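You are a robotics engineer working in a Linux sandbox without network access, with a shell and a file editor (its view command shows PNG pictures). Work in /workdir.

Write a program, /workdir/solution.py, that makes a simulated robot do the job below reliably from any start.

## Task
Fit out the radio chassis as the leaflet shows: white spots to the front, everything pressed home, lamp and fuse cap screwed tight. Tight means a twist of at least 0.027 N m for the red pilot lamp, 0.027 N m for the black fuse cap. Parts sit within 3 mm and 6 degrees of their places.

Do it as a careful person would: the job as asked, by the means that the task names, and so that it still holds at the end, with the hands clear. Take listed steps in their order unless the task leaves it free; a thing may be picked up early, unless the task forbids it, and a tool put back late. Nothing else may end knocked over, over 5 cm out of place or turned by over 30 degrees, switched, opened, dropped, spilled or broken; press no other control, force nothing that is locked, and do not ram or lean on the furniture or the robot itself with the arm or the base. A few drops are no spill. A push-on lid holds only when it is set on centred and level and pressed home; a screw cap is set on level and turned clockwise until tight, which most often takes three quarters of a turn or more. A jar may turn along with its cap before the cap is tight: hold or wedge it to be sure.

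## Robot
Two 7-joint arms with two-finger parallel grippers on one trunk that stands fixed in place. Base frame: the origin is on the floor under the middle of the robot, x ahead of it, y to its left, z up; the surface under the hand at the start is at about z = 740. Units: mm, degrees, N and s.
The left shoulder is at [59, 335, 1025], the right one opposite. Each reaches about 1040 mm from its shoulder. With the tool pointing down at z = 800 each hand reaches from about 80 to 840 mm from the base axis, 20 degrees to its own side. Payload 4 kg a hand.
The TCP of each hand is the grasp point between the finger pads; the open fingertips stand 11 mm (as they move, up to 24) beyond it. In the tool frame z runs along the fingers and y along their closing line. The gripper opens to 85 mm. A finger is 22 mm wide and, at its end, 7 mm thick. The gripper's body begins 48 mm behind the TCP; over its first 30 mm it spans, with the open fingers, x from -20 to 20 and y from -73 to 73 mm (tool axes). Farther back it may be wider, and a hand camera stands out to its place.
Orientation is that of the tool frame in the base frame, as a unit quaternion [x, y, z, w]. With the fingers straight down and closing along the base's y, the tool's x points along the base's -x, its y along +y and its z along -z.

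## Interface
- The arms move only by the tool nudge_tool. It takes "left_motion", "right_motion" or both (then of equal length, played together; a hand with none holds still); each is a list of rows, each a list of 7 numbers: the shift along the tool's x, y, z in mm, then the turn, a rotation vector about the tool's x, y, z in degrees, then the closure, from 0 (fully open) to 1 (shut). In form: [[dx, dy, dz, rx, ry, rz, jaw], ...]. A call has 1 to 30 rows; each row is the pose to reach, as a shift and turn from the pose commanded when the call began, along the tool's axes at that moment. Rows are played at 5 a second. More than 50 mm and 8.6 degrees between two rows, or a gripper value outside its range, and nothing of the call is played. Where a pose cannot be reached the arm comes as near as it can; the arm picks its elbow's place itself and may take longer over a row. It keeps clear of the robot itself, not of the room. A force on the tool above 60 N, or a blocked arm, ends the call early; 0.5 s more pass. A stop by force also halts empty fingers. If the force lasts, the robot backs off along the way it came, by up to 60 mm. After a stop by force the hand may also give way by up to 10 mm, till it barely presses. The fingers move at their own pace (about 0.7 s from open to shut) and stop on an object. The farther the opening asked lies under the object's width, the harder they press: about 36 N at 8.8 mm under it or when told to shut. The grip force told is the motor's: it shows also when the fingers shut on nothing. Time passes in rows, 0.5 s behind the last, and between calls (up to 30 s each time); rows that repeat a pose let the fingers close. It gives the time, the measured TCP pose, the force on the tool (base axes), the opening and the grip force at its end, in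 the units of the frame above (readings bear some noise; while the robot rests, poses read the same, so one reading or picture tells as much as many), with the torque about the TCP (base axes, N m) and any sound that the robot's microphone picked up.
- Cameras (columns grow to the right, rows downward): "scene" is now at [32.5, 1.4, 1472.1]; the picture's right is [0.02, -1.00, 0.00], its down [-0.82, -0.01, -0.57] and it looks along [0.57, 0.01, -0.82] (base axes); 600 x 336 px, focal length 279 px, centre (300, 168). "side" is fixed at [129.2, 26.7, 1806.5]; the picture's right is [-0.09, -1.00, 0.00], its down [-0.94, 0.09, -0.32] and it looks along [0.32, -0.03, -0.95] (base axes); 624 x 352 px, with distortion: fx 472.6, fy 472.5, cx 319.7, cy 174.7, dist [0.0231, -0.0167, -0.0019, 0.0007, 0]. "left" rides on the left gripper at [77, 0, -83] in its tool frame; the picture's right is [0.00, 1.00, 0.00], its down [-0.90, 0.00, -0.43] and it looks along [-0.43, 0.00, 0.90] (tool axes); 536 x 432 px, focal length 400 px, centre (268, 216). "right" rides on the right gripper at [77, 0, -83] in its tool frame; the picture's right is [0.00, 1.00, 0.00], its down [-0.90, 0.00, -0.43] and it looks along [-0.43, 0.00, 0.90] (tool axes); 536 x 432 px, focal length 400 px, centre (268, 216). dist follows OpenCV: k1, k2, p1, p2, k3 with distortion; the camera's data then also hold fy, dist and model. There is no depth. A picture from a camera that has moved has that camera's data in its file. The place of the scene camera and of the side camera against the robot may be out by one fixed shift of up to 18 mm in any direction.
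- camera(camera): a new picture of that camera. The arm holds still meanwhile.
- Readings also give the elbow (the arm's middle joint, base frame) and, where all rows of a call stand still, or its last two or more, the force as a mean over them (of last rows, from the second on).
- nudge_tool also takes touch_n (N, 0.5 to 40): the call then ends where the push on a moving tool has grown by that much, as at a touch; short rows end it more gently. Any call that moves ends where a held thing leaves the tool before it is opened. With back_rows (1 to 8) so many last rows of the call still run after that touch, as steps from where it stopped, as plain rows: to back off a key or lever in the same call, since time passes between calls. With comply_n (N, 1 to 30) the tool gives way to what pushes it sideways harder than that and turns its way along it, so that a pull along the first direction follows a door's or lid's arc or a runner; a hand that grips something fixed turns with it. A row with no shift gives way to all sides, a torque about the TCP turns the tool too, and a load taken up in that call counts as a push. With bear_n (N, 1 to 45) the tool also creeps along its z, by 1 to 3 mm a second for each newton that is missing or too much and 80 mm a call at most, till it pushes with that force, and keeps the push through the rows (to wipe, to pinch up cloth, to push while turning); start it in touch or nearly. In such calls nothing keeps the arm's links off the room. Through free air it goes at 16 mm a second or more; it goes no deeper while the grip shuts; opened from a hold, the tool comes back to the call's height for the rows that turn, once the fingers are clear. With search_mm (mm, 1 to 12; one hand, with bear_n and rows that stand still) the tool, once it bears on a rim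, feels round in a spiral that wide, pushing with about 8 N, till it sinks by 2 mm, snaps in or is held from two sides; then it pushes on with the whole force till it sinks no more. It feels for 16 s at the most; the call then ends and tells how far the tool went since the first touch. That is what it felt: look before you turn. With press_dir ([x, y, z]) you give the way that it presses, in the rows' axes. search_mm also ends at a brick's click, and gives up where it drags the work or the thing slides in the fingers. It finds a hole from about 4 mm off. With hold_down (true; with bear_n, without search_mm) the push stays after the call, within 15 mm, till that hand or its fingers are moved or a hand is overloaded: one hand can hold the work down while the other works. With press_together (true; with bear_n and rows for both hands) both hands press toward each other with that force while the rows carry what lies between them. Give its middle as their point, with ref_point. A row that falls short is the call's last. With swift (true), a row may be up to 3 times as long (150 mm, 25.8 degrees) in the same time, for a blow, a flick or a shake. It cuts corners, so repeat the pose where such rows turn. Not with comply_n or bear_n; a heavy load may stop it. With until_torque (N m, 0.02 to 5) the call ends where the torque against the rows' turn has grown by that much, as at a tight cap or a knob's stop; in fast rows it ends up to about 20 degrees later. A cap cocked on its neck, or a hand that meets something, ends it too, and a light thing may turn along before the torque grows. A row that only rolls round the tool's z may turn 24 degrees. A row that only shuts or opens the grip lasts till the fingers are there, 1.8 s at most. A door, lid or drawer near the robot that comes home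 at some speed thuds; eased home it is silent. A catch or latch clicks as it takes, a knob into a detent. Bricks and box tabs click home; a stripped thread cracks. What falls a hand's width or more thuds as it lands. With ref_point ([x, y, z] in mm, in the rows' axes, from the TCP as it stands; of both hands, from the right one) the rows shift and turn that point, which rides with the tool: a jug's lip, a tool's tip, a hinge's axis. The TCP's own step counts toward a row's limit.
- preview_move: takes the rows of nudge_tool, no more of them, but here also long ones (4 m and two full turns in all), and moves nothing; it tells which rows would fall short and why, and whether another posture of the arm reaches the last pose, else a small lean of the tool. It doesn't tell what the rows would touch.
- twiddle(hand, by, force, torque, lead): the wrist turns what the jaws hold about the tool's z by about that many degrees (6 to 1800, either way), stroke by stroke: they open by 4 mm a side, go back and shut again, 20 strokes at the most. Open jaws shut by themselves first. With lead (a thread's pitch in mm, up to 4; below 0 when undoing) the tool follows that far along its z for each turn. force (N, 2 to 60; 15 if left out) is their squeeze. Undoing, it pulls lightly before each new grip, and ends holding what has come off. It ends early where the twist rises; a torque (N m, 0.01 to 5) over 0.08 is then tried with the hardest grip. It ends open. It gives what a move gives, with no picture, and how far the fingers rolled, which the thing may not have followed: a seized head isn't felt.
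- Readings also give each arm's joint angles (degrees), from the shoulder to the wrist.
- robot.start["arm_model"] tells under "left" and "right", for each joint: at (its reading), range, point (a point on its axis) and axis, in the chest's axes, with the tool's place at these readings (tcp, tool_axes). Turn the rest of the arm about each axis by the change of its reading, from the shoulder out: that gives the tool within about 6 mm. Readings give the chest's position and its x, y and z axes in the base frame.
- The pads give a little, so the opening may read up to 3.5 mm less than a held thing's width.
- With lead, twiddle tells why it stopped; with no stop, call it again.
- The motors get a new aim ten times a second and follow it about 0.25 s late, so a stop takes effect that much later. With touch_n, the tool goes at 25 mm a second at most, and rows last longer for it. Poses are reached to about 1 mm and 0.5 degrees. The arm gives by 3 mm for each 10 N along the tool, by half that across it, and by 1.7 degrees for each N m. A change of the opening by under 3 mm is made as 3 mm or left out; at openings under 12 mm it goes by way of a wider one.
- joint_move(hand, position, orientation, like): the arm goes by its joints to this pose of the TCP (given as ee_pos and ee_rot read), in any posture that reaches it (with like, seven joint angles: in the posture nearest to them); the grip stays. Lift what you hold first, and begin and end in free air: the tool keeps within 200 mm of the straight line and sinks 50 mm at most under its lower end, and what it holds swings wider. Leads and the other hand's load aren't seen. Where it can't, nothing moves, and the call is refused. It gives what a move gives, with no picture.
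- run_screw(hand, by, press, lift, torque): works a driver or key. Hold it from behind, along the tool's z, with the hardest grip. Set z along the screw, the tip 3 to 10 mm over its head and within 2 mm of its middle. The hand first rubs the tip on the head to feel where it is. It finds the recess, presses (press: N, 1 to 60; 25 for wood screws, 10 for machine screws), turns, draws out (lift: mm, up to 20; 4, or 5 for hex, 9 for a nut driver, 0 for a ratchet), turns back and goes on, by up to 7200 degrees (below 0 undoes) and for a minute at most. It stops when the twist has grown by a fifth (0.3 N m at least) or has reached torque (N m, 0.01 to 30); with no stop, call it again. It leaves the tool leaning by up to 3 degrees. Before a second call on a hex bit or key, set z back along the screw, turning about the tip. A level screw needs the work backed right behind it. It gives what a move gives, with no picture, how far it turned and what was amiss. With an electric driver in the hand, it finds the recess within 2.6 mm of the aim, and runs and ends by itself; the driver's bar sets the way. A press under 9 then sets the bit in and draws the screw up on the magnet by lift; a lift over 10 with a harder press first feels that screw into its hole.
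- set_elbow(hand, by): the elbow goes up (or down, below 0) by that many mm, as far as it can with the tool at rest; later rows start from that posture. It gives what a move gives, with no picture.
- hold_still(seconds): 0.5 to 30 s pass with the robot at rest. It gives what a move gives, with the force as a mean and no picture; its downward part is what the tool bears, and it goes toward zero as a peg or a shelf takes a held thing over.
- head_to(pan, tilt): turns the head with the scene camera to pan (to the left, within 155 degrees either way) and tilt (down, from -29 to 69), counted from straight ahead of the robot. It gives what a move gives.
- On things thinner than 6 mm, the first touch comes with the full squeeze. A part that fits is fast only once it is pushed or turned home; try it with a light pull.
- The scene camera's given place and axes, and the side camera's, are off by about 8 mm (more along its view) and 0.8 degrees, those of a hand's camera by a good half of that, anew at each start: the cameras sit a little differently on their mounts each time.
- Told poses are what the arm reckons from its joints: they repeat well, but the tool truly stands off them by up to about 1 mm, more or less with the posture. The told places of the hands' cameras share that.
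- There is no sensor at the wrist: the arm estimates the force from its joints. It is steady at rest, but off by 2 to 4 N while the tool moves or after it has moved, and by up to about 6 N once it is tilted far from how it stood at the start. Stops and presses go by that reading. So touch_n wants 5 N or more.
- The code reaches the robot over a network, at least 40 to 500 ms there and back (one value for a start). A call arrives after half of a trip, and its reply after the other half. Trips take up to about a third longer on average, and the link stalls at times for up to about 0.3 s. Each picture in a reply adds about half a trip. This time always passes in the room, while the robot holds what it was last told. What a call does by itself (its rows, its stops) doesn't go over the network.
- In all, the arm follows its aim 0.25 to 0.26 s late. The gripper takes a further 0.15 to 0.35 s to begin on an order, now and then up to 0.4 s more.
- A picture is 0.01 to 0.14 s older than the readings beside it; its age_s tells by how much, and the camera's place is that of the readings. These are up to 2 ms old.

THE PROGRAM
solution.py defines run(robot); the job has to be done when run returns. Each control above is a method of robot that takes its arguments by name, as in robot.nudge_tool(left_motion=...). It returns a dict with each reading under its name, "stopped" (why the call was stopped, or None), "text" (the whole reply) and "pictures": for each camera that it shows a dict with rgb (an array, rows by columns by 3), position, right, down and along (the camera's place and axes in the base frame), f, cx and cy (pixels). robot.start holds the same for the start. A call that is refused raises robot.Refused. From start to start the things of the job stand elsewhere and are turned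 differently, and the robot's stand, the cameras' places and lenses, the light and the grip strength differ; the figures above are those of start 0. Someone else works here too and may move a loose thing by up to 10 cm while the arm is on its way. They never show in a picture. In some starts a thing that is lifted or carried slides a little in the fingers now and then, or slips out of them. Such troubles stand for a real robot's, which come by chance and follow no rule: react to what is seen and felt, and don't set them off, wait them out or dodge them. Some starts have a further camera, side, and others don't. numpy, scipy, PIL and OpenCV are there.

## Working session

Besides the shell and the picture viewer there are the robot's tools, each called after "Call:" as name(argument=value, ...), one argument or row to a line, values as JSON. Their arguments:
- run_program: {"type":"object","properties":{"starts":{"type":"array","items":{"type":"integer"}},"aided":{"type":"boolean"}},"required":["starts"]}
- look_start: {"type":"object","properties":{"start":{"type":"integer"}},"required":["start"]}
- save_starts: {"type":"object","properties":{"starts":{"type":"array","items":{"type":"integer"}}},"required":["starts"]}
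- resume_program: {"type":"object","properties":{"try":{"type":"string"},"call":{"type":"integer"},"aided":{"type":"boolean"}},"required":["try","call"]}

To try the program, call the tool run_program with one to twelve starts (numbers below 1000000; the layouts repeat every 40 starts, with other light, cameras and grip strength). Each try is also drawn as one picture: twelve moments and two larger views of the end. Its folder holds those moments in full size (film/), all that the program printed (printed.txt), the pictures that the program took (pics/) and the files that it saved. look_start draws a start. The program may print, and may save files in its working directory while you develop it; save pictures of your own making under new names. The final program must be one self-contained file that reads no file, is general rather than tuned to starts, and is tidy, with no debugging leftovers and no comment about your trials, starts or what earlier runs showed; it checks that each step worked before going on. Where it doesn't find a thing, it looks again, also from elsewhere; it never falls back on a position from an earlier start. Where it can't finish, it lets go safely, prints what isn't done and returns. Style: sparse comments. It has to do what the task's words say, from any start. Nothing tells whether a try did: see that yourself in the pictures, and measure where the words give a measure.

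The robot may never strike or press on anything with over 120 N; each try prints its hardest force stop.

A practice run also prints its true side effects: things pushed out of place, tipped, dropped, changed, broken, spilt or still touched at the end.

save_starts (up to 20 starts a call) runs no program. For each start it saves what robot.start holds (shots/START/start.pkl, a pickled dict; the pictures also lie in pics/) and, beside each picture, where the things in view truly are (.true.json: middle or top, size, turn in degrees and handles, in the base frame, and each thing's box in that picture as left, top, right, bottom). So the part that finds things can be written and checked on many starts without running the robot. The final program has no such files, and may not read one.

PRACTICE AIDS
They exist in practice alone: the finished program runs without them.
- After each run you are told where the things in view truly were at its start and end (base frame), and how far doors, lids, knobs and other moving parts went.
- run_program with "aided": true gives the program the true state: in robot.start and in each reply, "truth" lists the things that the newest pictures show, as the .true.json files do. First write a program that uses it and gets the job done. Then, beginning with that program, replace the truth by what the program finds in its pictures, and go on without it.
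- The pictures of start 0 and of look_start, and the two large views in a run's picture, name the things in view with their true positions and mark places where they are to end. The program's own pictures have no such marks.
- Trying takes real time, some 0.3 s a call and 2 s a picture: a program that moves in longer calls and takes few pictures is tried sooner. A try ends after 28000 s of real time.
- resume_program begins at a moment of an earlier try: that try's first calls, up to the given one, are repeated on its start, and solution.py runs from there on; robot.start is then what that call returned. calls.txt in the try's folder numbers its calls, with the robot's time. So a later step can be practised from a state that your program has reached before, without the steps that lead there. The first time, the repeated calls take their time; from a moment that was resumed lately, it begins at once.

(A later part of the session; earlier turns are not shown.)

Call:
run_program(
  starts=[1133,1099,1100,1101,1105,1106,1108,1109,1111,1082,1096,1103],
)

```text
start 1133: the program ran to its end; ended at 1396 s after 711 calls; force stops 0; side effects: none; picture: runs/025_start1133/film.png
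truly, at the start (base frame, mm): radio chassis middle [577.0, -162.0, 793.0], turned -4.0 degrees; black fuse cap middle [468.0, -476.0, 762.0], turned -105.0 degrees; red pilot lamp middle [489.0, -399.0, 764.0], turned -105.0 degrees; tuning knob middle [402.0, -416.0, 768.0], turned -105.0 degrees; small radio knob middle [422.0, -339.0, 768.0], turned -105.0 degrees; small radio knob middle [381.0, -494.0, 768.0], turned -105.0 degrees; black crystal holder middle [530.0, 169.0, 768.0], turned -104.0 degrees; orange capacitor middle [603.0, 89.0, 782.0], turned -104.0 degrees; green plug-in coil middle [806.0, 264.0, 754.0], turned -3.0 degrees; yellow plug-in coil middle [573.0, -28.0, 754.0], turned -146.0 degrees; blue plug-in coil middle [772.0, -2.0, 754.0], turned 167.0 degrees; screening can middle [587.0, -383.0, 791.0], turned -105.0 degrees; screening can middle [566.0, -461.0, 791.0], turned -105.0 degrees; screening can middle [545.0, -538.0, 791.0], turned -105.0 degrees; red radio valve middle [806.0, 137.0, 756.0], turned 146.0 degrees; gold radio valve middle [733.0, 241.0, 793.0], turned -104.0 degrees
truly, at the end (base frame, mm): radio chassis middle [577.0, -162.0, 793.0], turned -4.0 degrees; black fuse cap middle [714.0, -184.0, 809.0], turned -77.0 degrees; red pilot lamp middle [628.0, -234.0, 812.0], turned -168.0 degrees; tuning knob middle [450.0, -221.0, 807.0], turned -70.0 degrees; small radio knob middle [512.0, -225.0, 807.0], turned -86.0 degrees; small radio knob middle [568.0, -229.0, 807.0], turned -60.0 degrees; black crystal holder middle [690.0, -236.0, 803.0], turned 176.0 degrees; orange capacitor middle [664.0, -174.0, 818.0], turned -4.0 degrees; green plug-in coil middle [455.0, -153.0, 813.0], turned -4.0 degrees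; yellow plug-in coil middle [527.0, -158.0, 813.0], turned -4.0 degrees; blue plug-in coil middle [599.0, -163.0, 813.0], turned -4.0 degrees; screening can middle [527.0, -158.0, 826.0], turned -86.0 degrees; screening can middle [455.0, -153.0, 826.0], turned -66.0 degrees; screening can middle [599.0, -163.0, 826.0], turned -55.0 degrees; red radio valve middle [454.0, -86.0, 829.0], turned -4.0 degrees; gold radio valve middle [515.0, -91.0, 829.0], turned -4.0 degrees
clear valve: it did not go all the way down
All parts are fitted.
real 1868 cpu 44 pics 110

start 1099: the program ran to its end; ended at 1075 s after 528 calls; force stops 0; side effects: none; picture: runs/025_start1099/film.png
truly, at the start (base frame, mm): radio chassis middle [464.0, 5.0, 793.0], turned 22.0 degrees; black fuse cap middle [493.0, -365.0, 762.0], turned -85.0 degrees; red pilot lamp middle [486.0, -285.0, 764.0], turned -85.0 degrees; tuning knob middle [410.0, -332.0, 768.0], turned -85.0 degrees; small radio knob middle [403.0, -252.0, 768.0], turned -85.0 degrees; small radio knob middle [417.0, -412.0, 768.0], turned -85.0 degrees; black crystal holder middle [312.0, 443.0, 756.0], turned -162.0 degrees; orange capacitor middle [417.0, 226.0, 782.0], turned -82.0 degrees; green plug-in coil middle [400.0, 345.0, 778.0], turned -82.0 degrees; yellow plug-in coil middle [578.0, 341.0, 754.0], turned 20.0 degrees; blue plug-in coil middle [376.0, 456.0, 754.0], turned -80.0 degrees; screening can middle [573.0, -238.0, 791.0], turned -85.0 degrees; screening can middle [579.0, -317.0, 791.0], turned -85.0 degrees; screening can middle [586.0, -397.0, 791.0], turned -85.0 degrees; red radio valve middle [395.0, 516.0, 756.0], turned 106.0 degrees; gold radio valve middle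 [481.0, 417.0, 793.0], turned -82.0 degrees
truly, at the end (base frame, mm): radio chassis middle [464.0, 5.0, 793.0], turned 22.0 degrees; black fuse cap middle [596.0, 46.0, 809.0], turned -49.0 degrees; red pilot lamp middle [542.0, -37.0, 812.0], turned 2.0 degrees; tuning knob middle [377.0, -105.0, 807.0], turned -50.0 degrees; small radio knob middle [434.0, -81.0, 807.0], turned -69.0 degrees; small radio knob middle [486.0, -60.0, 807.0], turned -34.0 degrees; black crystal holder middle [598.0, -12.0, 804.0], turned -158.0 degrees; orange capacitor middle [548.0, 32.0, 818.0], turned 22.0 degrees; green plug-in coil middle [351.0, -42.0, 813.0], turned 22.0 degrees; yellow plug-in coil middle [418.0, -14.0, 813.0], turned 22.0 degrees; blue plug-in coil middle [484.0, 13.0, 813.0], turned 22.0 degrees; screening can middle [418.0, -14.0, 826.0], turned -55.0 degrees; screening can middle [351.0, -42.0, 826.0], turned -47.0 degrees; screening can middle [484.0, 13.0, 826.0], turned -37.0 degrees; red radio valve middle [320.0, 17.0, 829.0], turned 22.0 degrees; gold radio valve middle [377.0, 40.0, 829.0], turned 22.0 degrees
All parts are fitted.
real 1574 cpu 41 pics 100

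start 1100: the program ran to its end; ended at 1243 s after 594 calls; force stops 0; side effects: none; picture: runs/025_start1100/film.png
truly, at the start (base frame, mm): radio chassis middle [451.0, -44.0, 793.0], turned -88.0 degrees; black fuse cap middle [425.0, -422.0, 762.0], turned -84.0 degrees; red pilot lamp middle [416.0, -342.0, 764.0], turned -84.0 degrees; tuning knob middle [341.0, -391.0, 768.0], turned -84.0 degrees; small radio knob middle [332.0, -311.0, 768.0], turned -84.0 degrees; small radio knob middle [350.0, -470.0, 768.0], turned -84.0 degrees; black crystal holder middle [286.0, 126.0, 750.0], turned -103.0 degrees; orange capacitor middle [589.0, 273.0, 755.0], turned 165.0 degrees; green plug-in coil middle [398.0, 304.0, 778.0], turned -88.0 degrees; yellow plug-in coil middle [243.0, 275.0, 754.0], turned -10.0 degrees; blue plug-in coil middle [568.0, 420.0, 754.0], turned 50.0 degrees; screening can middle [501.0, -292.0, 791.0], turned -84.0 degrees; screening can middle [510.0, -372.0, 791.0], turned -84.0 degrees; screening can middle [519.0, -451.0, 791.0], turned -84.0 degrees; red radio valve middle [490.0, 248.0, 793.0], turned -88.0 degrees; gold radio valve middle [524.0, 452.0, 756.0], turned 162.0 degrees
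truly, at the end (base frame, mm): radio chassis middle [451.0, -44.0, 793.0], turned -88.0 degrees; black fuse cap middle [445.0, -183.0, 809.0], turned -57.0 degrees; red pilot lamp middle [385.0, -103.0, 812.0], turned -124.0 degrees; tuning knob middle [379.0, 75.0, 807.0], turned -17.0 degrees; small radio knob middle [381.0, 13.0, 807.0], turned -42.0 degrees; small radio knob middle [383.0, -43.0, 807.0], turned -24.0 degrees; black crystal holder middle [390.0, -165.0, 803.0], turned 92.0 degrees; orange capacitor middle [448.0, -132.0, 818.0], turned -88.0 degrees; green plug-in coil middle [447.0, 78.0, 813.0], turned -88.0 degrees; yellow plug-in coil middle [449.0, 6.0, 813.0], turned -88.0 degrees; blue plug-in coil middle [452.0, -66.0, 813.0], turned -88.0 degrees; screening can middle [449.0, 6.0, 826.0], turned -56.0 degrees; screening can middle [447.0, 78.0, 826.0], turned -26.0 degrees; screening can middle [452.0, -66.0, 826.0], turned -37.0 degrees; red radio valve middle [512.0, 86.0, 829.0], turned -88.0 degrees; gold radio valve middle [515.0, 25.0, 829.0], turned -88.0 degrees
yellow coil: joint_move was refused: it found no way there; nothing moved
All parts are fitted.
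real 1897 cpu 52 pics 110

start 1101: the program ran to its end; ended at 946 s after 476 calls; force stops 0; side effects: none; picture: runs/025_start1101/film.png
truly, at the start (base frame, mm): radio chassis middle [584.0, -51.0, 793.0], turned -178.0 degrees; black fuse cap middle [584.0, -355.0, 762.0], turned -78.0 degrees; red pilot lamp middle [567.0, -277.0, 764.0], turned -78.0 degrees; tuning knob middle [497.0, -333.0, 768.0], turned -78.0 degrees; small radio knob middle [480.0, -255.0, 768.0], turned -78.0 degrees; small radio knob middle [514.0, -411.0, 768.0], turned -78.0 degrees; black crystal holder middle [463.0, 167.0, 756.0], turned 10.0 degrees; orange capacitor middle [687.0, 437.0, 755.0], turned 16.0 degrees; green plug-in coil middle [357.0, 365.0, 754.0], turned -39.0 degrees; yellow plug-in coil middle [542.0, 280.0, 778.0], turned -87.0 degrees; blue plug-in coil middle [414.0, 461.0, 754.0], turned -105.0 degrees; screening can middle [646.0, -219.0, 791.0], turned -78.0 degrees; screening can middle [663.0, -297.0, 791.0], turned -78.0 degrees; screening can middle [680.0, -375.0, 791.0], turned -78.0 degrees; red radio valve middle [632.0, 284.0, 793.0], turned -87.0 degrees; gold radio valve middle [627.0, 404.0, 793.0], turned -87.0 degrees
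truly, at the end (base frame, mm): radio chassis middle [584.0, -51.0, 793.0], turned -178.0 degrees; black fuse cap middle [445.0, -45.0, 809.0], turned -42.0 degrees; red pilot lamp middle [525.0, 15.0, 812.0], turned 13.0 degrees; tuning knob middle [703.0, 22.0, 807.0], turned -110.0 degrees; small radio knob middle [585.0, 17.0, 807.0], turned -53.0 degrees; small radio knob middle [641.0, 20.0, 807.0], turned -34.0 degrees; black crystal holder middle [463.0, 10.0, 804.0], turned -178.0 degrees; orange capacitor middle [495.0, -48.0, 818.0], turned -178.0 degrees; green plug-in coil middle [147.0, 173.0, 60.0], turned 144.0 degrees; yellow plug-in coil middle [633.0, -49.0, 813.0], turned -178.0 degrees; blue plug-in coil middle [562.0, -52.0, 813.0], turned -178.0 degrees; screening can middle [646.0, -219.0, 791.0], turned -78.0 degrees; screening can middle [663.0, -297.0, 791.0], turned -78.0 degrees; screening can middle [680.0, -375.0, 791.0], turned -78.0 degrees; red radio valve middle [632.0, 284.0, 793.0], turned -87.0 degrees; gold radio valve middle [626.0, 404.0, 793.0], turned -87.0 degrees
green coil: it slipped out of the fingers
green coil: it is nowhere to be seen
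green coil: it is nowhere to be seen
green coil: it is nowhere to be seen
Stopping: a step of the leaflet could not be finished.
Not done: green coil, can over the green coil, can over the yellow coil, can over the blue coil, clear valve, grey valve, gold valve, red valve.
real 1242 cpu 37 pics 135

start 1105: the program ran to its end; ended at 1200 s after 559 calls; force stops 0; side effects: none; picture: runs/025_start1105/film.png
truly, at the start (base frame, mm): radio chassis middle [533.0, -92.0, 793.0], turned -166.0 degrees; black fuse cap middle [526.0, -426.0, 762.0], turned -92.0 degrees; red pilot lamp middle [529.0, -346.0, 764.0], turned -92.0 degrees; tuning knob middle [448.0, -383.0, 768.0], turned -92.0 degrees; small radio knob middle [451.0, -303.0, 768.0], turned -92.0 degrees; small radio knob middle [445.0, -463.0, 768.0], turned -92.0 degrees; black crystal holder middle [401.0, 229.0, 768.0], turned -85.0 degrees; orange capacitor middle [674.0, 168.0, 755.0], turned -179.0 degrees; green plug-in coil middle [476.0, 440.0, 754.0], turned 91.0 degrees; yellow plug-in coil middle [491.0, 237.0, 778.0], turned -85.0 degrees; blue plug-in coil middle [480.0, 356.0, 778.0], turned -85.0 degrees; screening can middle [621.0, -309.0, 791.0], turned -92.0 degrees; screening can middle [618.0, -389.0, 791.0], turned -92.0 degrees; screening can middle [615.0, -469.0, 791.0], turned -92.0 degrees; red radio valve middle [581.0, 245.0, 793.0], turned -85.0 degrees; gold radio valve middle [614.0, 436.0, 756.0], turned 103.0 degrees
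truly, at the end (base frame, mm): radio chassis middle [533.0, -92.0, 793.0], turned -166.0 degrees; black fuse cap middle [396.0, -114.0, 809.0], turned -40.0 degrees; red pilot lamp middle [462.0, -40.0, 812.0], turned 19.0 degrees; tuning knob middle [635.0, 3.0, 807.0], turned -50.0 degrees; small radio knob middle [575.0, -12.0, 807.0], turned -58.0 degrees; small radio knob middle [520.0, -25.0, 807.0], turned -36.0 degrees; black crystal holder middle [402.0, -56.0, 804.0], turned -166.0 degrees; orange capacitor middle [446.0, -107.0, 818.0], turned -166.0 degrees; green plug-in coil middle [651.0, -63.0, 813.0], turned -166.0 degrees; yellow plug-in coil middle [581.0, -80.0, 813.0], turned -166.0 degrees; blue plug-in coil middle [511.0, -97.0, 813.0], turned -166.0 degrees; screening can middle [581.0, -80.0, 826.0], turned -64.0 degrees; screening can middle [651.0, -63.0, 826.0], turned -64.0 degrees; screening can middle [511.0, -97.0, 826.0], turned -54.0 degrees; red radio valve middle [673.0, -125.0, 829.0], turned -166.0 degrees; gold radio valve middle [614.0, -140.0, 829.0], turned -166.0 degrees
grey valve: it did not go all the way down
All parts are fitted.
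real 1725 cpu 39 pics 102

start 1106: the program ran to its end; ended at 1184 s after 573 calls; force stops 0; side effects: none; picture: runs/025_start1106/film.png
truly, at the start (base frame, mm): radio chassis middle [578.0, -41.0, 793.0], turned 107.0 degrees; black fuse cap middle [613.0, -396.0, 762.0], turned -75.0 degrees; red pilot lamp middle [592.0, -319.0, 764.0], turned -75.0 degrees; tuning knob middle [525.0, -378.0, 768.0], turned -75.0 degrees; small radio knob middle [505.0, -301.0, 768.0], turned -75.0 degrees; small radio knob middle [546.0, -455.0, 768.0], turned -75.0 degrees; black crystal holder middle [335.0, 132.0, 756.0], turned -64.0 degrees; orange capacitor middle [477.0, 184.0, 782.0], turned -77.0 degrees; green plug-in coil middle [597.0, 367.0, 754.0], turned 3.0 degrees; yellow plug-in coil middle [463.0, 242.0, 778.0], turned -77.0 degrees; blue plug-in coil middle [436.0, 359.0, 778.0], turned -77.0 degrees; screening can middle [669.0, -257.0, 791.0], turned -75.0 degrees; screening can middle [690.0, -334.0, 791.0], turned -75.0 degrees; screening can middle [710.0, -412.0, 791.0], turned -75.0 degrees; red radio valve middle [650.0, 205.0, 756.0], turned -138.0 degrees; gold radio valve middle [658.0, 280.0, 756.0], turned -77.0 degrees
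truly, at the end (base frame, mm): radio chassis middle [578.0, -42.0, 793.0], turned 107.0 degrees; black fuse cap middle [548.0, 94.0, 809.0], turned -22.0 degrees; red pilot lamp middle [626.0, 32.0, 812.0], turned -116.0 degrees; tuning knob middle [679.0, -138.0, 807.0], turned -46.0 degrees; small radio knob middle [661.0, -79.0, 807.0], turned -51.0 degrees; small radio knob middle [644.0, -25.0, 807.0], turned -26.0 degrees; black crystal holder middle [606.0, 91.0, 804.0], turned -73.0 degrees; orange capacitor middle [558.0, 44.0, 818.0], turned 107.0 degrees; green plug-in coil middle [614.0, -158.0, 813.0], turned 107.0 degrees; yellow plug-in coil middle [593.0, -89.0, 813.0], turned 107.0 degrees; blue plug-in coil middle [571.0, -20.0, 813.0], turned 107.0 degrees; screening can middle [593.0, -89.0, 826.0], turned -54.0 degrees; screening can middle [614.0, -158.0, 826.0], turned -65.0 degrees; screening can middle [571.0, -20.0, 826.0], turned -34.0 degrees; red radio valve middle [553.0, -183.0, 829.0], turned 107.0 degrees; gold radio valve middle [535.0, -125.0, 829.0], turned 107.0 degrees
All parts are fitted.
real 1688 cpu 44 pics 103

start 1108: the program ran to its end; ended at 1488 s after 652 calls; force stops 0; side effects: none; picture: runs/025_start1108/film.png
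truly, at the start (base frame, mm): radio chassis middle [586.0, -26.0, 793.0], turned -77.0 degrees; black fuse cap middle [617.0, -383.0, 762.0], turned -75.0 degrees; red pilot lamp middle [597.0, -305.0, 764.0], turned -75.0 degrees; tuning knob middle [529.0, -364.0, 768.0], turned -75.0 degrees; small radio knob middle [509.0, -287.0, 768.0], turned -75.0 degrees; small radio knob middle [549.0, -442.0, 768.0], turned -75.0 degrees; black crystal holder middle [504.0, 460.0, 750.0], turned -75.0 degrees; orange capacitor middle [350.0, 137.0, 755.0], turned -165.0 degrees; green plug-in coil middle [468.0, 305.0, 778.0], turned -77.0 degrees; yellow plug-in coil middle [320.0, 232.0, 754.0], turned -165.0 degrees; blue plug-in coil middle [346.0, 427.0, 754.0], turned 64.0 degrees; screening can middle [674.0, -244.0, 791.0], turned -75.0 degrees; screening can middle [694.0, -322.0, 791.0], turned -75.0 degrees; screening can middle [714.0, -399.0, 791.0], turned -75.0 degrees; red radio valve middle [569.0, 267.0, 793.0], turned -77.0 degrees; gold radio valve middle [542.0, 384.0, 793.0], turned -77.0 degrees
truly, at the end (base frame, mm): radio chassis middle [586.0, -26.0, 793.0], turned -77.0 degrees; black fuse cap middle [605.0, -163.0, 809.0], turned -58.0 degrees; red pilot lamp middle [532.0, -96.0, 812.0], turned -143.0 degrees; tuning knob middle [492.0, 77.0, 807.0], turned -33.0 degrees; small radio knob middle [506.0, 17.0, 807.0], turned -35.0 degrees; small radio knob middle [519.0, -38.0, 807.0], turned -33.0 degrees; black crystal holder middle [548.0, -156.0, 804.0], turned -77.0 degrees; orange capacitor middle [600.0, -113.0, 818.0], turned -77.0 degrees; green plug-in coil middle [558.0, 93.0, 813.0], turned -77.0 degrees; blue plug-in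 coil middle [591.0, -48.0, 813.0], turned -77.0 degrees; screening can middle [575.0, 22.0, 826.0], turned -56.0 degrees; screening can middle [558.0, 93.0, 826.0], turned -41.0 degrees; screening can middle [591.0, -48.0, 826.0], turned -38.0 degrees; red radio valve middle [621.0, 113.0, 829.0], turned -77.0 degrees; gold radio valve middle [635.0, 54.0, 829.0], turned -77.0 degrees; grey radio valve middle [649.0, -6.0, 834.0], turned -77.0 degrees
All parts are fitted.
real 2178 cpu 47 pics 104

start 1109: the program ran to its end; ended at 1202 s after 607 calls; force stops 0; side effects: none; picture: runs/025_start1109/film.png
truly, at the start (base frame, mm): radio chassis middle [608.0, -14.0, 793.0], turned -75.0 degrees; black fuse cap middle [674.0, -372.0, 762.0], turned -71.0 degrees; red pilot lamp middle [647.0, -297.0, 764.0], turned -71.0 degrees; tuning knob middle [585.0, -361.0, 768.0], turned -71.0 degrees; small radio knob middle [558.0, -285.0, 768.0], turned -71.0 degrees; small radio knob middle [611.0, -436.0, 768.0], turned -71.0 degrees; black crystal holder middle [362.0, 139.0, 750.0], turned -145.0 degrees; orange capacitor middle [511.0, 198.0, 782.0], turned -75.0 degrees; green plug-in coil middle [481.0, 314.0, 778.0], turned -75.0 degrees; yellow plug-in coil middle [734.0, 353.0, 754.0], turned 48.0 degrees; blue plug-in coil middle [341.0, 408.0, 754.0], turned 81.0 degrees; screening can middle [719.0, -229.0, 791.0], turned -71.0 degrees; screening can middle [745.0, -305.0, 791.0], turned -71.0 degrees; screening can middle [772.0, -380.0, 791.0], turned -71.0 degrees; red radio valve middle [491.0, 481.0, 756.0], turned 90.0 degrees; gold radio valve middle [639.0, 422.0, 756.0], turned -157.0 degrees
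truly, at the end (base frame, mm): radio chassis middle [608.0, -14.0, 793.0], turned -75.0 degrees; black fuse cap middle [632.0, -151.0, 809.0], turned -41.0 degrees; red pilot lamp middle [557.0, -86.0, 812.0], turned 34.0 degrees; tuning knob middle [511.0, 86.0, 807.0], turned -24.0 degrees; small radio knob middle [527.0, 26.0, 807.0], turned -42.0 degrees; small radio knob middle [541.0, -28.0, 807.0], turned -37.0 degrees; black crystal holder middle [574.0, -145.0, 804.0], turned -75.0 degrees; orange capacitor middle [625.0, -101.0, 818.0], turned -75.0 degrees; green plug-in coil middle [577.0, 104.0, 813.0], turned -75.0 degrees; yellow plug-in coil middle [595.0, 34.0, 813.0], turned -75.0 degrees; blue plug-in coil middle [614.0, -36.0, 813.0], turned -75.0 degrees; screening can middle [595.0, 34.0, 826.0], turned -38.0 degrees; screening can middle [577.0, 104.0, 826.0], turned -29.0 degrees; screening can middle [614.0, -36.0, 826.0], turned -47.0 degrees; red radio valve middle [640.0, 126.0, 829.0], turned -75.0 degrees; gold radio valve middle [655.0, 67.0, 829.0], turned -75.0 degrees
All parts are fitted.
real 1733 cpu 45 pics 115

start 1111: the program ran to its end; ended at 1297 s after 539 calls; force stops 0; side effects: none; picture: runs/025_start1111/film.png
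truly, at the start (base frame, mm): radio chassis middle [603.0, 56.0, 793.0], turned -83.0 degrees; black fuse cap middle [596.0, -312.0, 762.0], turned -83.0 degrees; red pilot lamp middle [586.0, -233.0, 764.0], turned -83.0 degrees; tuning knob middle [511.0, -282.0, 768.0], turned -83.0 degrees; small radio knob middle [501.0, -203.0, 768.0], turned -83.0 degrees; small radio knob middle [521.0, -362.0, 768.0], turned -83.0 degrees; black crystal holder middle [713.0, 463.0, 750.0], turned -151.0 degrees; orange capacitor middle [536.0, 279.0, 782.0], turned -83.0 degrees; green plug-in coil middle [378.0, 264.0, 754.0], turned 14.0 degrees; yellow plug-in coil middle [528.0, 339.0, 778.0], turned -83.0 degrees; blue plug-in coil middle [469.0, 526.0, 754.0], turned 117.0 degrees; screening can middle [670.0, -182.0, 791.0], turned -83.0 degrees; screening can middle [680.0, -261.0, 791.0], turned -83.0 degrees; screening can middle [690.0, -340.0, 791.0], turned -83.0 degrees; red radio valve middle [618.0, 350.0, 793.0], turned -83.0 degrees; gold radio valve middle [603.0, 469.0, 793.0], turned -83.0 degrees
truly, at the end (base frame, mm): radio chassis middle [603.0, 56.0, 793.0], turned -83.0 degrees; black fuse cap middle [608.0, -82.0, 809.0], turned -54.0 degrees; red pilot lamp middle [543.0, -8.0, 812.0], turned 22.0 degrees; tuning knob middle [521.0, 169.0, 807.0], turned -34.0 degrees; small radio knob middle [529.0, 107.0, 807.0], turned -62.0 degrees; small radio knob middle [536.0, 52.0, 807.0], turned -42.0 degrees; black crystal holder middle [552.0, -69.0, 804.0], turned 97.0 degrees; orange capacitor middle [608.0, -32.0, 818.0], turned -83.0 degrees; green plug-in coil middle [589.0, 177.0, 813.0], turned -83.0 degrees; yellow plug-in coil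 middle [597.0, 106.0, 813.0], turned -83.0 degrees; blue plug-in coil middle [606.0, 34.0, 813.0], turned -83.0 degrees; screening can middle [597.0, 106.0, 826.0], turned -59.0 degrees; screening can middle [589.0, 177.0, 826.0], turned -22.0 degrees; screening can middle [606.0, 34.0, 826.0], turned -52.0 degrees; red radio valve middle [653.0, 191.0, 829.0], turned -83.0 degrees; gold radio valve middle [661.0, 130.0, 829.0], turned -83.0 degrees
All parts are fitted.
real 2090 cpu 36 pics 95

start 1082: the program ran to its end; ended at 1093 s after 530 calls; force stops 0; side effects: none; picture: runs/025_start1082/film.png
truly, at the start (base frame, mm): radio chassis middle [529.0, -34.0, 793.0], turned 2.0 degrees; black fuse cap middle [569.0, -358.0, 762.0], turned -84.0 degrees; red pilot lamp middle [561.0, -279.0, 764.0], turned -84.0 degrees; tuning knob middle [485.0, -326.0, 768.0], turned -84.0 degrees; small radio knob middle [477.0, -247.0, 768.0], turned -84.0 degrees; small radio knob middle [494.0, -406.0, 768.0], turned -84.0 degrees; black crystal holder middle [321.0, 149.0, 750.0], turned 45.0 degrees; orange capacitor middle [507.0, 167.0, 755.0], turned -83.0 degrees; green plug-in coil middle [440.0, 340.0, 778.0], turned -79.0 degrees; yellow plug-in coil middle [451.0, 281.0, 778.0], turned -79.0 degrees; blue plug-in coil middle [429.0, 399.0, 778.0], turned -79.0 degrees; screening can middle [646.0, -230.0, 791.0], turned -84.0 degrees; screening can middle [655.0, -309.0, 791.0], turned -84.0 degrees; screening can middle [663.0, -389.0, 791.0], turned -84.0 degrees; red radio valve middle [647.0, 197.0, 756.0], turned -142.0 degrees; gold radio valve middle [515.0, 514.0, 756.0], turned 111.0 degrees
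truly, at the end (base frame, mm): radio chassis middle [529.0, -34.0, 793.0], turned 2.0 degrees; black fuse cap middle [668.0, -42.0, 809.0], turned -60.0 degrees; red pilot lamp middle [587.0, -100.0, 812.0], turned 12.0 degrees; tuning knob middle [409.0, -106.0, 807.0], turned -53.0 degrees; small radio knob middle [471.0, -104.0, 807.0], turned -73.0 degrees; small radio knob middle [527.0, -102.0, 807.0], turned -47.0 degrees; black crystal holder middle [649.0, -96.0, 803.0], turned 2.0 degrees; orange capacitor middle [617.0, -37.0, 818.0], turned 2.0 degrees; green plug-in coil middle [407.0, -38.0, 813.0], turned 2.0 degrees; yellow plug-in coil middle [479.0, -36.0, 813.0], turned 2.0 degrees; blue plug-in coil middle [551.0, -33.0, 813.0], turned 2.0 degrees; screening can middle [407.0, -38.0, 826.0], turned -50.0 degrees; screening can middle [479.0, -36.0, 826.0], turned -51.0 degrees; screening can middle [551.0, -33.0, 826.0], turned -52.0 degrees; red radio valve middle [399.0, 28.0, 829.0], turned 2.0 degrees; gold radio valve middle [460.0, 30.0, 829.0], turned 2.0 degrees
crystal: a pose is out of reach
All parts are fitted.
real 1676 cpu 34 pics 102

start 1096: the program ran to its end; ended at 1232 s after 574 calls; force stops 0; side effects: none; picture: runs/025_start1096/film.png
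truly, at the start (base frame, mm): radio chassis middle [594.0, -31.0, 793.0], turned -170.0 degrees; black fuse cap middle [663.0, -355.0, 762.0], turned -73.0 degrees; red pilot lamp middle [640.0, -278.0, 764.0], turned -73.0 degrees; tuning knob middle [575.0, -340.0, 768.0], turned -73.0 degrees; small radio knob middle [552.0, -263.0, 768.0], turned -73.0 degrees; small radio knob middle [597.0, -416.0, 768.0], turned -73.0 degrees; black crystal holder middle [498.0, 287.0, 768.0], turned -20.0 degrees; orange capacitor middle [540.0, 144.0, 755.0], turned -170.0 degrees; green plug-in coil middle [481.0, 340.0, 778.0], turned -76.0 degrees; yellow plug-in coil middle [323.0, 317.0, 754.0], turned 172.0 degrees; blue plug-in coil middle [466.0, 398.0, 778.0], turned -76.0 degrees; screening can middle [715.0, -214.0, 791.0], turned -73.0 degrees; screening can middle [738.0, -291.0, 791.0], turned -73.0 degrees; screening can middle [760.0, -368.0, 791.0], turned -73.0 degrees; red radio valve middle [438.0, 481.0, 756.0], turned 74.0 degrees; gold radio valve middle [635.0, 474.0, 756.0], turned 4.0 degrees
truly, at the end (base frame, mm): radio chassis middle [594.0, -31.0, 793.0], turned -170.0 degrees; black fuse cap middle [456.0, -43.0, 809.0], turned -31.0 degrees; red pilot lamp middle [527.0, 26.0, 812.0], turned 44.0 degrees; tuning knob middle [703.0, 57.0, 807.0], turned -111.0 degrees; small radio knob middle [642.0, 46.0, 807.0], turned -45.0 degrees; small radio knob middle [587.0, 37.0, 807.0], turned -33.0 degrees; black crystal holder middle [467.0, 14.0, 804.0], turned 10.0 degrees; orange capacitor middle [507.0, -40.0, 818.0], turned -170.0 degrees; green plug-in coil middle [715.0, -10.0, 813.0], turned -170.0 degrees; yellow plug-in coil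 middle [644.0, -22.0, 813.0], turned -170.0 degrees; blue plug-in coil middle [573.0, -35.0, 813.0], turned -170.0 degrees; screening can middle [644.0, -23.0, 826.0], turned -61.0 degrees; screening can middle [715.0, -10.0, 826.0], turned 26.0 degrees; screening can middle [573.0, -35.0, 826.0], turned -36.0 degrees; red radio valve middle [731.0, -74.0, 829.0], turned -170.0 degrees; gold radio valve middle [672.0, -85.0, 829.0], turned -170.0 degrees
All parts are fitted.
real 1723 cpu 43 pics 107

start 1103: the program ran to its end; ended at 1314 s after 662 calls; force stops 0; side effects: none; picture: runs/025_start1103/film.png
truly, at the start (base frame, mm): radio chassis middle [573.0, -8.0, 793.0], turned 68.0 degrees; black fuse cap middle [475.0, -356.0, 762.0], turned -103.0 degrees; red pilot lamp middle [493.0, -278.0, 764.0], turned -103.0 degrees; tuning knob middle [406.0, -299.0, 768.0], turned -103.0 degrees; small radio knob middle [424.0, -221.0, 768.0], turned -103.0 degrees; small radio knob middle [388.0, -377.0, 768.0], turned -103.0 degrees; black crystal holder middle [540.0, 305.0, 768.0], turned -104.0 degrees; orange capacitor middle [493.0, 392.0, 755.0], turned -26.0 degrees; green plug-in coil middle [642.0, 341.0, 778.0], turned -104.0 degrees; yellow plug-in coil middle [627.0, 283.0, 778.0], turned -104.0 degrees; blue plug-in coil middle [648.0, 487.0, 754.0], turned -117.0 degrees; screening can middle [589.0, -259.0, 791.0], turned -103.0 degrees; screening can middle [571.0, -337.0, 791.0], turned -103.0 degrees; screening can middle [553.0, -415.0, 791.0], turned -103.0 degrees; red radio valve middle [760.0, 117.0, 756.0], turned 179.0 degrees; gold radio valve middle [744.0, 378.0, 793.0], turned -104.0 degrees
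truly, at the end (base frame, mm): radio chassis middle [573.0, -8.0, 793.0], turned 68.0 degrees; black fuse cap middle [636.0, 115.0, 809.0], turned -137.0 degrees; red pilot lamp middle [657.0, 18.0, 812.0], turned -30.0 degrees; tuning knob middle [590.0, -147.0, 807.0], turned -87.0 degrees; small radio knob middle [613.0, -90.0, 807.0], turned -96.0 degrees; small radio knob middle [634.0, -38.0, 807.0], turned -75.0 degrees; black crystal holder middle [678.0, 76.0, 804.0], turned -112.0 degrees; orange capacitor middle [611.0, 71.0, 818.0], turned 68.0 degrees; green plug-in coil middle [527.0, -121.0, 813.0], turned 68.0 degrees; yellow plug-in coil middle [554.0, -55.0, 813.0], turned 68.0 degrees; blue plug-in coil middle [581.0, 12.0, 813.0], turned 68.0 degrees; screening can middle [581.0, 12.0, 826.0], turned -76.0 degrees; screening can middle [527.0, -121.0, 826.0], turned -84.0 degrees; screening can middle [554.0, -55.0, 826.0], turned -58.0 degrees; red radio valve middle [463.0, -102.0, 829.0], turned 68.0 degrees; gold radio valve middle [486.0, -45.0, 829.0], turned 68.0 degrees
blue coil: it slipped out of the fingers
All parts are fitted.
real 1929 cpu 43 pics 98
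```

```bash
cd /workdir && cat dev/around.sh; f() { echo "== $1"; grep -m1 -B$2 -A$3 '^!!' runs/025_start$1/log.txt | cut -c1-$4; }; f 1101 16 3 200; f 1100 8 6 210; f 1082 5 6 210
```

```text
#!/bin/bash
# around.sh RUN pattern before after [nth] : log lines round a message
f=/workdir/runs/$1/log.txt; n=$(grep -n "$2" $f | sed -n "${5:-1}p" | cut -d: -f1)
sed -n "$((n-$3)),$((n+$4))p" $f | sed -E "s/ q=[-0-9,]+ / /; s/'//g; s/stopped in row ([0-9]+) \((left|right) hand\):/r\1/; s/  +/ /g; s/\. / /g; s/\.\]/]/g; s/ t=[0-9]+//; s/nudge/n/; s/ \([0-9.]+s\)//; s/-0([], ])/0\1/g" | cut -c1-150
== 1101
#319 t=700 l nudge14  p=354.7,362.4,895.8 a=0,0,-50 w=85.3 F=-0,-1,0 q=-44,17,-46,125,18,45,37   
#320 PIC63 left
#321 t=705 l nudge21  p=355.1,362.0,895.7 a=0,0,118 w=85.3 F=-0,-1,-1 q=-13,12,-8,126,3,43,-116   
#322 t=706 l nudge4  p=355.2,362.5,895.9 a=0,-0,150 w=85.3 F=-1,0,1 q=-8,12,-2,126,1,42,-145   
#323 PIC64 left
    recognise green coil n=2 merit=1.18 at=[377. 389. 754.] lean=90  (0.3s)
    plan green coil STAND left cost=254 w=28/35 tips=[-0. -1. 48.] from [344. 340. 773.][  33.   -7. -134.] to [544. 262. 805.][60.  3. 93.] (0.5s)
#324 t=712 l nudge21  p=357.1,345.4,895.9 a=19,-4,-11 w=34.8 F=-2,-1,-1 q=-8,15,-30,128,38,48,-38   
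#325 t=716 l nudge18  p=356.8,332.0,821.4 a=34,-7,-135 w=34.8 F=-2,-0,-0 q=2,41,-43,131,66,65,37   
#326 PIC65 left
    recognise green coil n=1 merit=0.82 at=[378. 390. 754.] lean=90  (0.1s)
#327 t=717 l nudge1  p=358.0,333.5,822.3 a=34,-7,-134 w=34.8 F=-2,-1,-1 q=2,41,-43,131,66,65,37   
#328 t=720 l nudge2 {'touch_n': 9} p=345.9,343.0,774.4 a=34,-7,-134 w=34.8 F=-1,-2,0 q=5,49,-38,134,75,62,26   
#329 t=721 l nudge1  p=345.9,342.9,774.7 a=34,-7,-134 w=27.5 F=-1,-2,1 q=5,49,-38,134,75,62,26   
#330 t=722 l nudge3  p=346.3,341.7,809.8 a=33,-7,-134 w=27.5 F=-2,-0,-2 q=2,42,-41,134,69,63,33   
#331 t=723 l nudge21  p=362.3,335.6,859.1 a=36,-7,-116 w=0.0 F=-2,0,-2 q=2,35,-42,128,59,68,28  stopped in row 5 (left hand): the held thing left the tool; the commanded pose is now the measured one 
!! green coil: it slipped out of the fingers
#332 t=725 l nudge1  p=362.3,335.7,859.1 a=36,-7,-116 w=20.0 F=-2,0,-2 q=2,35,-42,128,59,68,28 thud  
#333 t=726 l nudge3  p=369.3,332.6,908.4 a=36,-7,-116 w=20.0 F=-0,1,-2 q=-1,28,-45,124,52,72,39   
#334 t=728 l nudge10  p=368.0,355.0,930.5 a=-0,0,-75 w=85.3 F=-1,-1,-1 q=-46,15,-48,119,14,52,65   
== 1100
    recognise yellow coil n=1 merit=0.83 at=[329. 211. 773.] lean=90  (0.2s)
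#308 t=691 l nudge1  p=335.6,253.1,838.3 a=-30,5,82 w=40.3 F=0,2,0 q=-155,-42,-117,130,-59,75,-2   
#309 t=693 l nudge2 {'touch_n': 9} p=335.4,253.0,787.9 a=-30,4,82 w=40.3 F=1,3,1 q=-159,-50,-123,132,-67,72,6   
#310 t=695 l nudge1  p=335.4,253.1,788.0 a=-30,4,82 w=27.7 F=1,3,1 q=-159,-50,-123,132,-67,72,6   
#311 t=696 l nudge3  p=335.6,253.4,823.8 a=-30,4,82 w=27.7 F=0,4,-2 q=-156,-45,-118,131,-62,74,1   
#312 t=700 l nudge21  p=437.3,337.7,872.8 a=-50,1,-34 w=27.7 F=-2,1,-2 q=-176,-65,-109,103,-67,118,124   
#313 t=701 l nudge6  p=438.4,338.7,872.7 a=-50,1,-35 w=27.7 F=-0,1,-2 q=-176,-65,-109,103,-67,117,125   
#314 REFUSED joint_move it found no way there; nothing moved
!! yellow coil: joint_move was refused: it found no way there; nothing moved
#315 t=705 l nudge18  p=335.3,252.4,816.7 a=-30,4,82 w=27.7 F=0,0,-2 q=-148,-63,-97,131,-67,97,11   
#316 PIC63 left
    load yellow coil foot moved [0. 0. 0.] turned [0. 0. 0.] 
#317 t=706 l nudge1 {'touch_n': 9} p=335.8,253.1,804.8 a=-29,4,82 w=27.7 F=-1,1,-1 q=-148,-64,-99,131,-69,97,12   
#318 t=707 l nudge1  p=335.6,252.4,806.3 a=-30,5,81 w=27.7 F=0,1,-1 q=-148,-64,-98,131,-69,97,12   
#319 t=711 l nudge16 {'touch_n': 8} p=335.5,252.9,788.2 a=-30,5,81 w=27.7 F=-1,-0,-2 q=-150,-67,-101,131,-71,96,14  stopped in row 16 (left hand): TOUCH 
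== 1082
#221 t=521 l nudge3  p=532.1,362.7,826.8 a=-14,5,71 w=23.9 F=-0,0,0 q=-1,42,18,92,-28,60,-38   
#222 t=525 l nudge17  p=650.1,-93.2,855.0 a=-15,-0,92 w=23.9 F=-1,1,0 q=36,63,21,40,-33,74,-112   
#223 PIC48 left
    load crystal foot moved [-5.8  0.1  2.7] turned [ -0.  -12.2  -0.1] 
    board chassis [0.8 0.9] 0.15 support=0.86 n=49
!! crystal: a pose is out of reach
#224 t=530 l nudge17  p=530.9,358.3,823.9 a=-2,1,71 w=23.9 F=-1,0,1 q=9,39,22,98,-21,48,-48   
#225 PIC49 left
    load crystal foot moved [0. 0. 0.] turned [0. 0. 0.] 
    board rack [ 1.5 -0. ] 0.13 support=0.67 n=66
#226 t=532 l nudge1  p=531.1,357.3,823.8 a=-2,1,71 w=23.9 F=-1,1,1 q=9,39,22,98,-21,48,-48   
#227 t=533 l nudge1 {'touch_n': 9} p=531.3,357.4,811.9 a=-2,1,71 w=23.9 F=-0,0,1 q=9,40,21,99,-22,47,-48   
```

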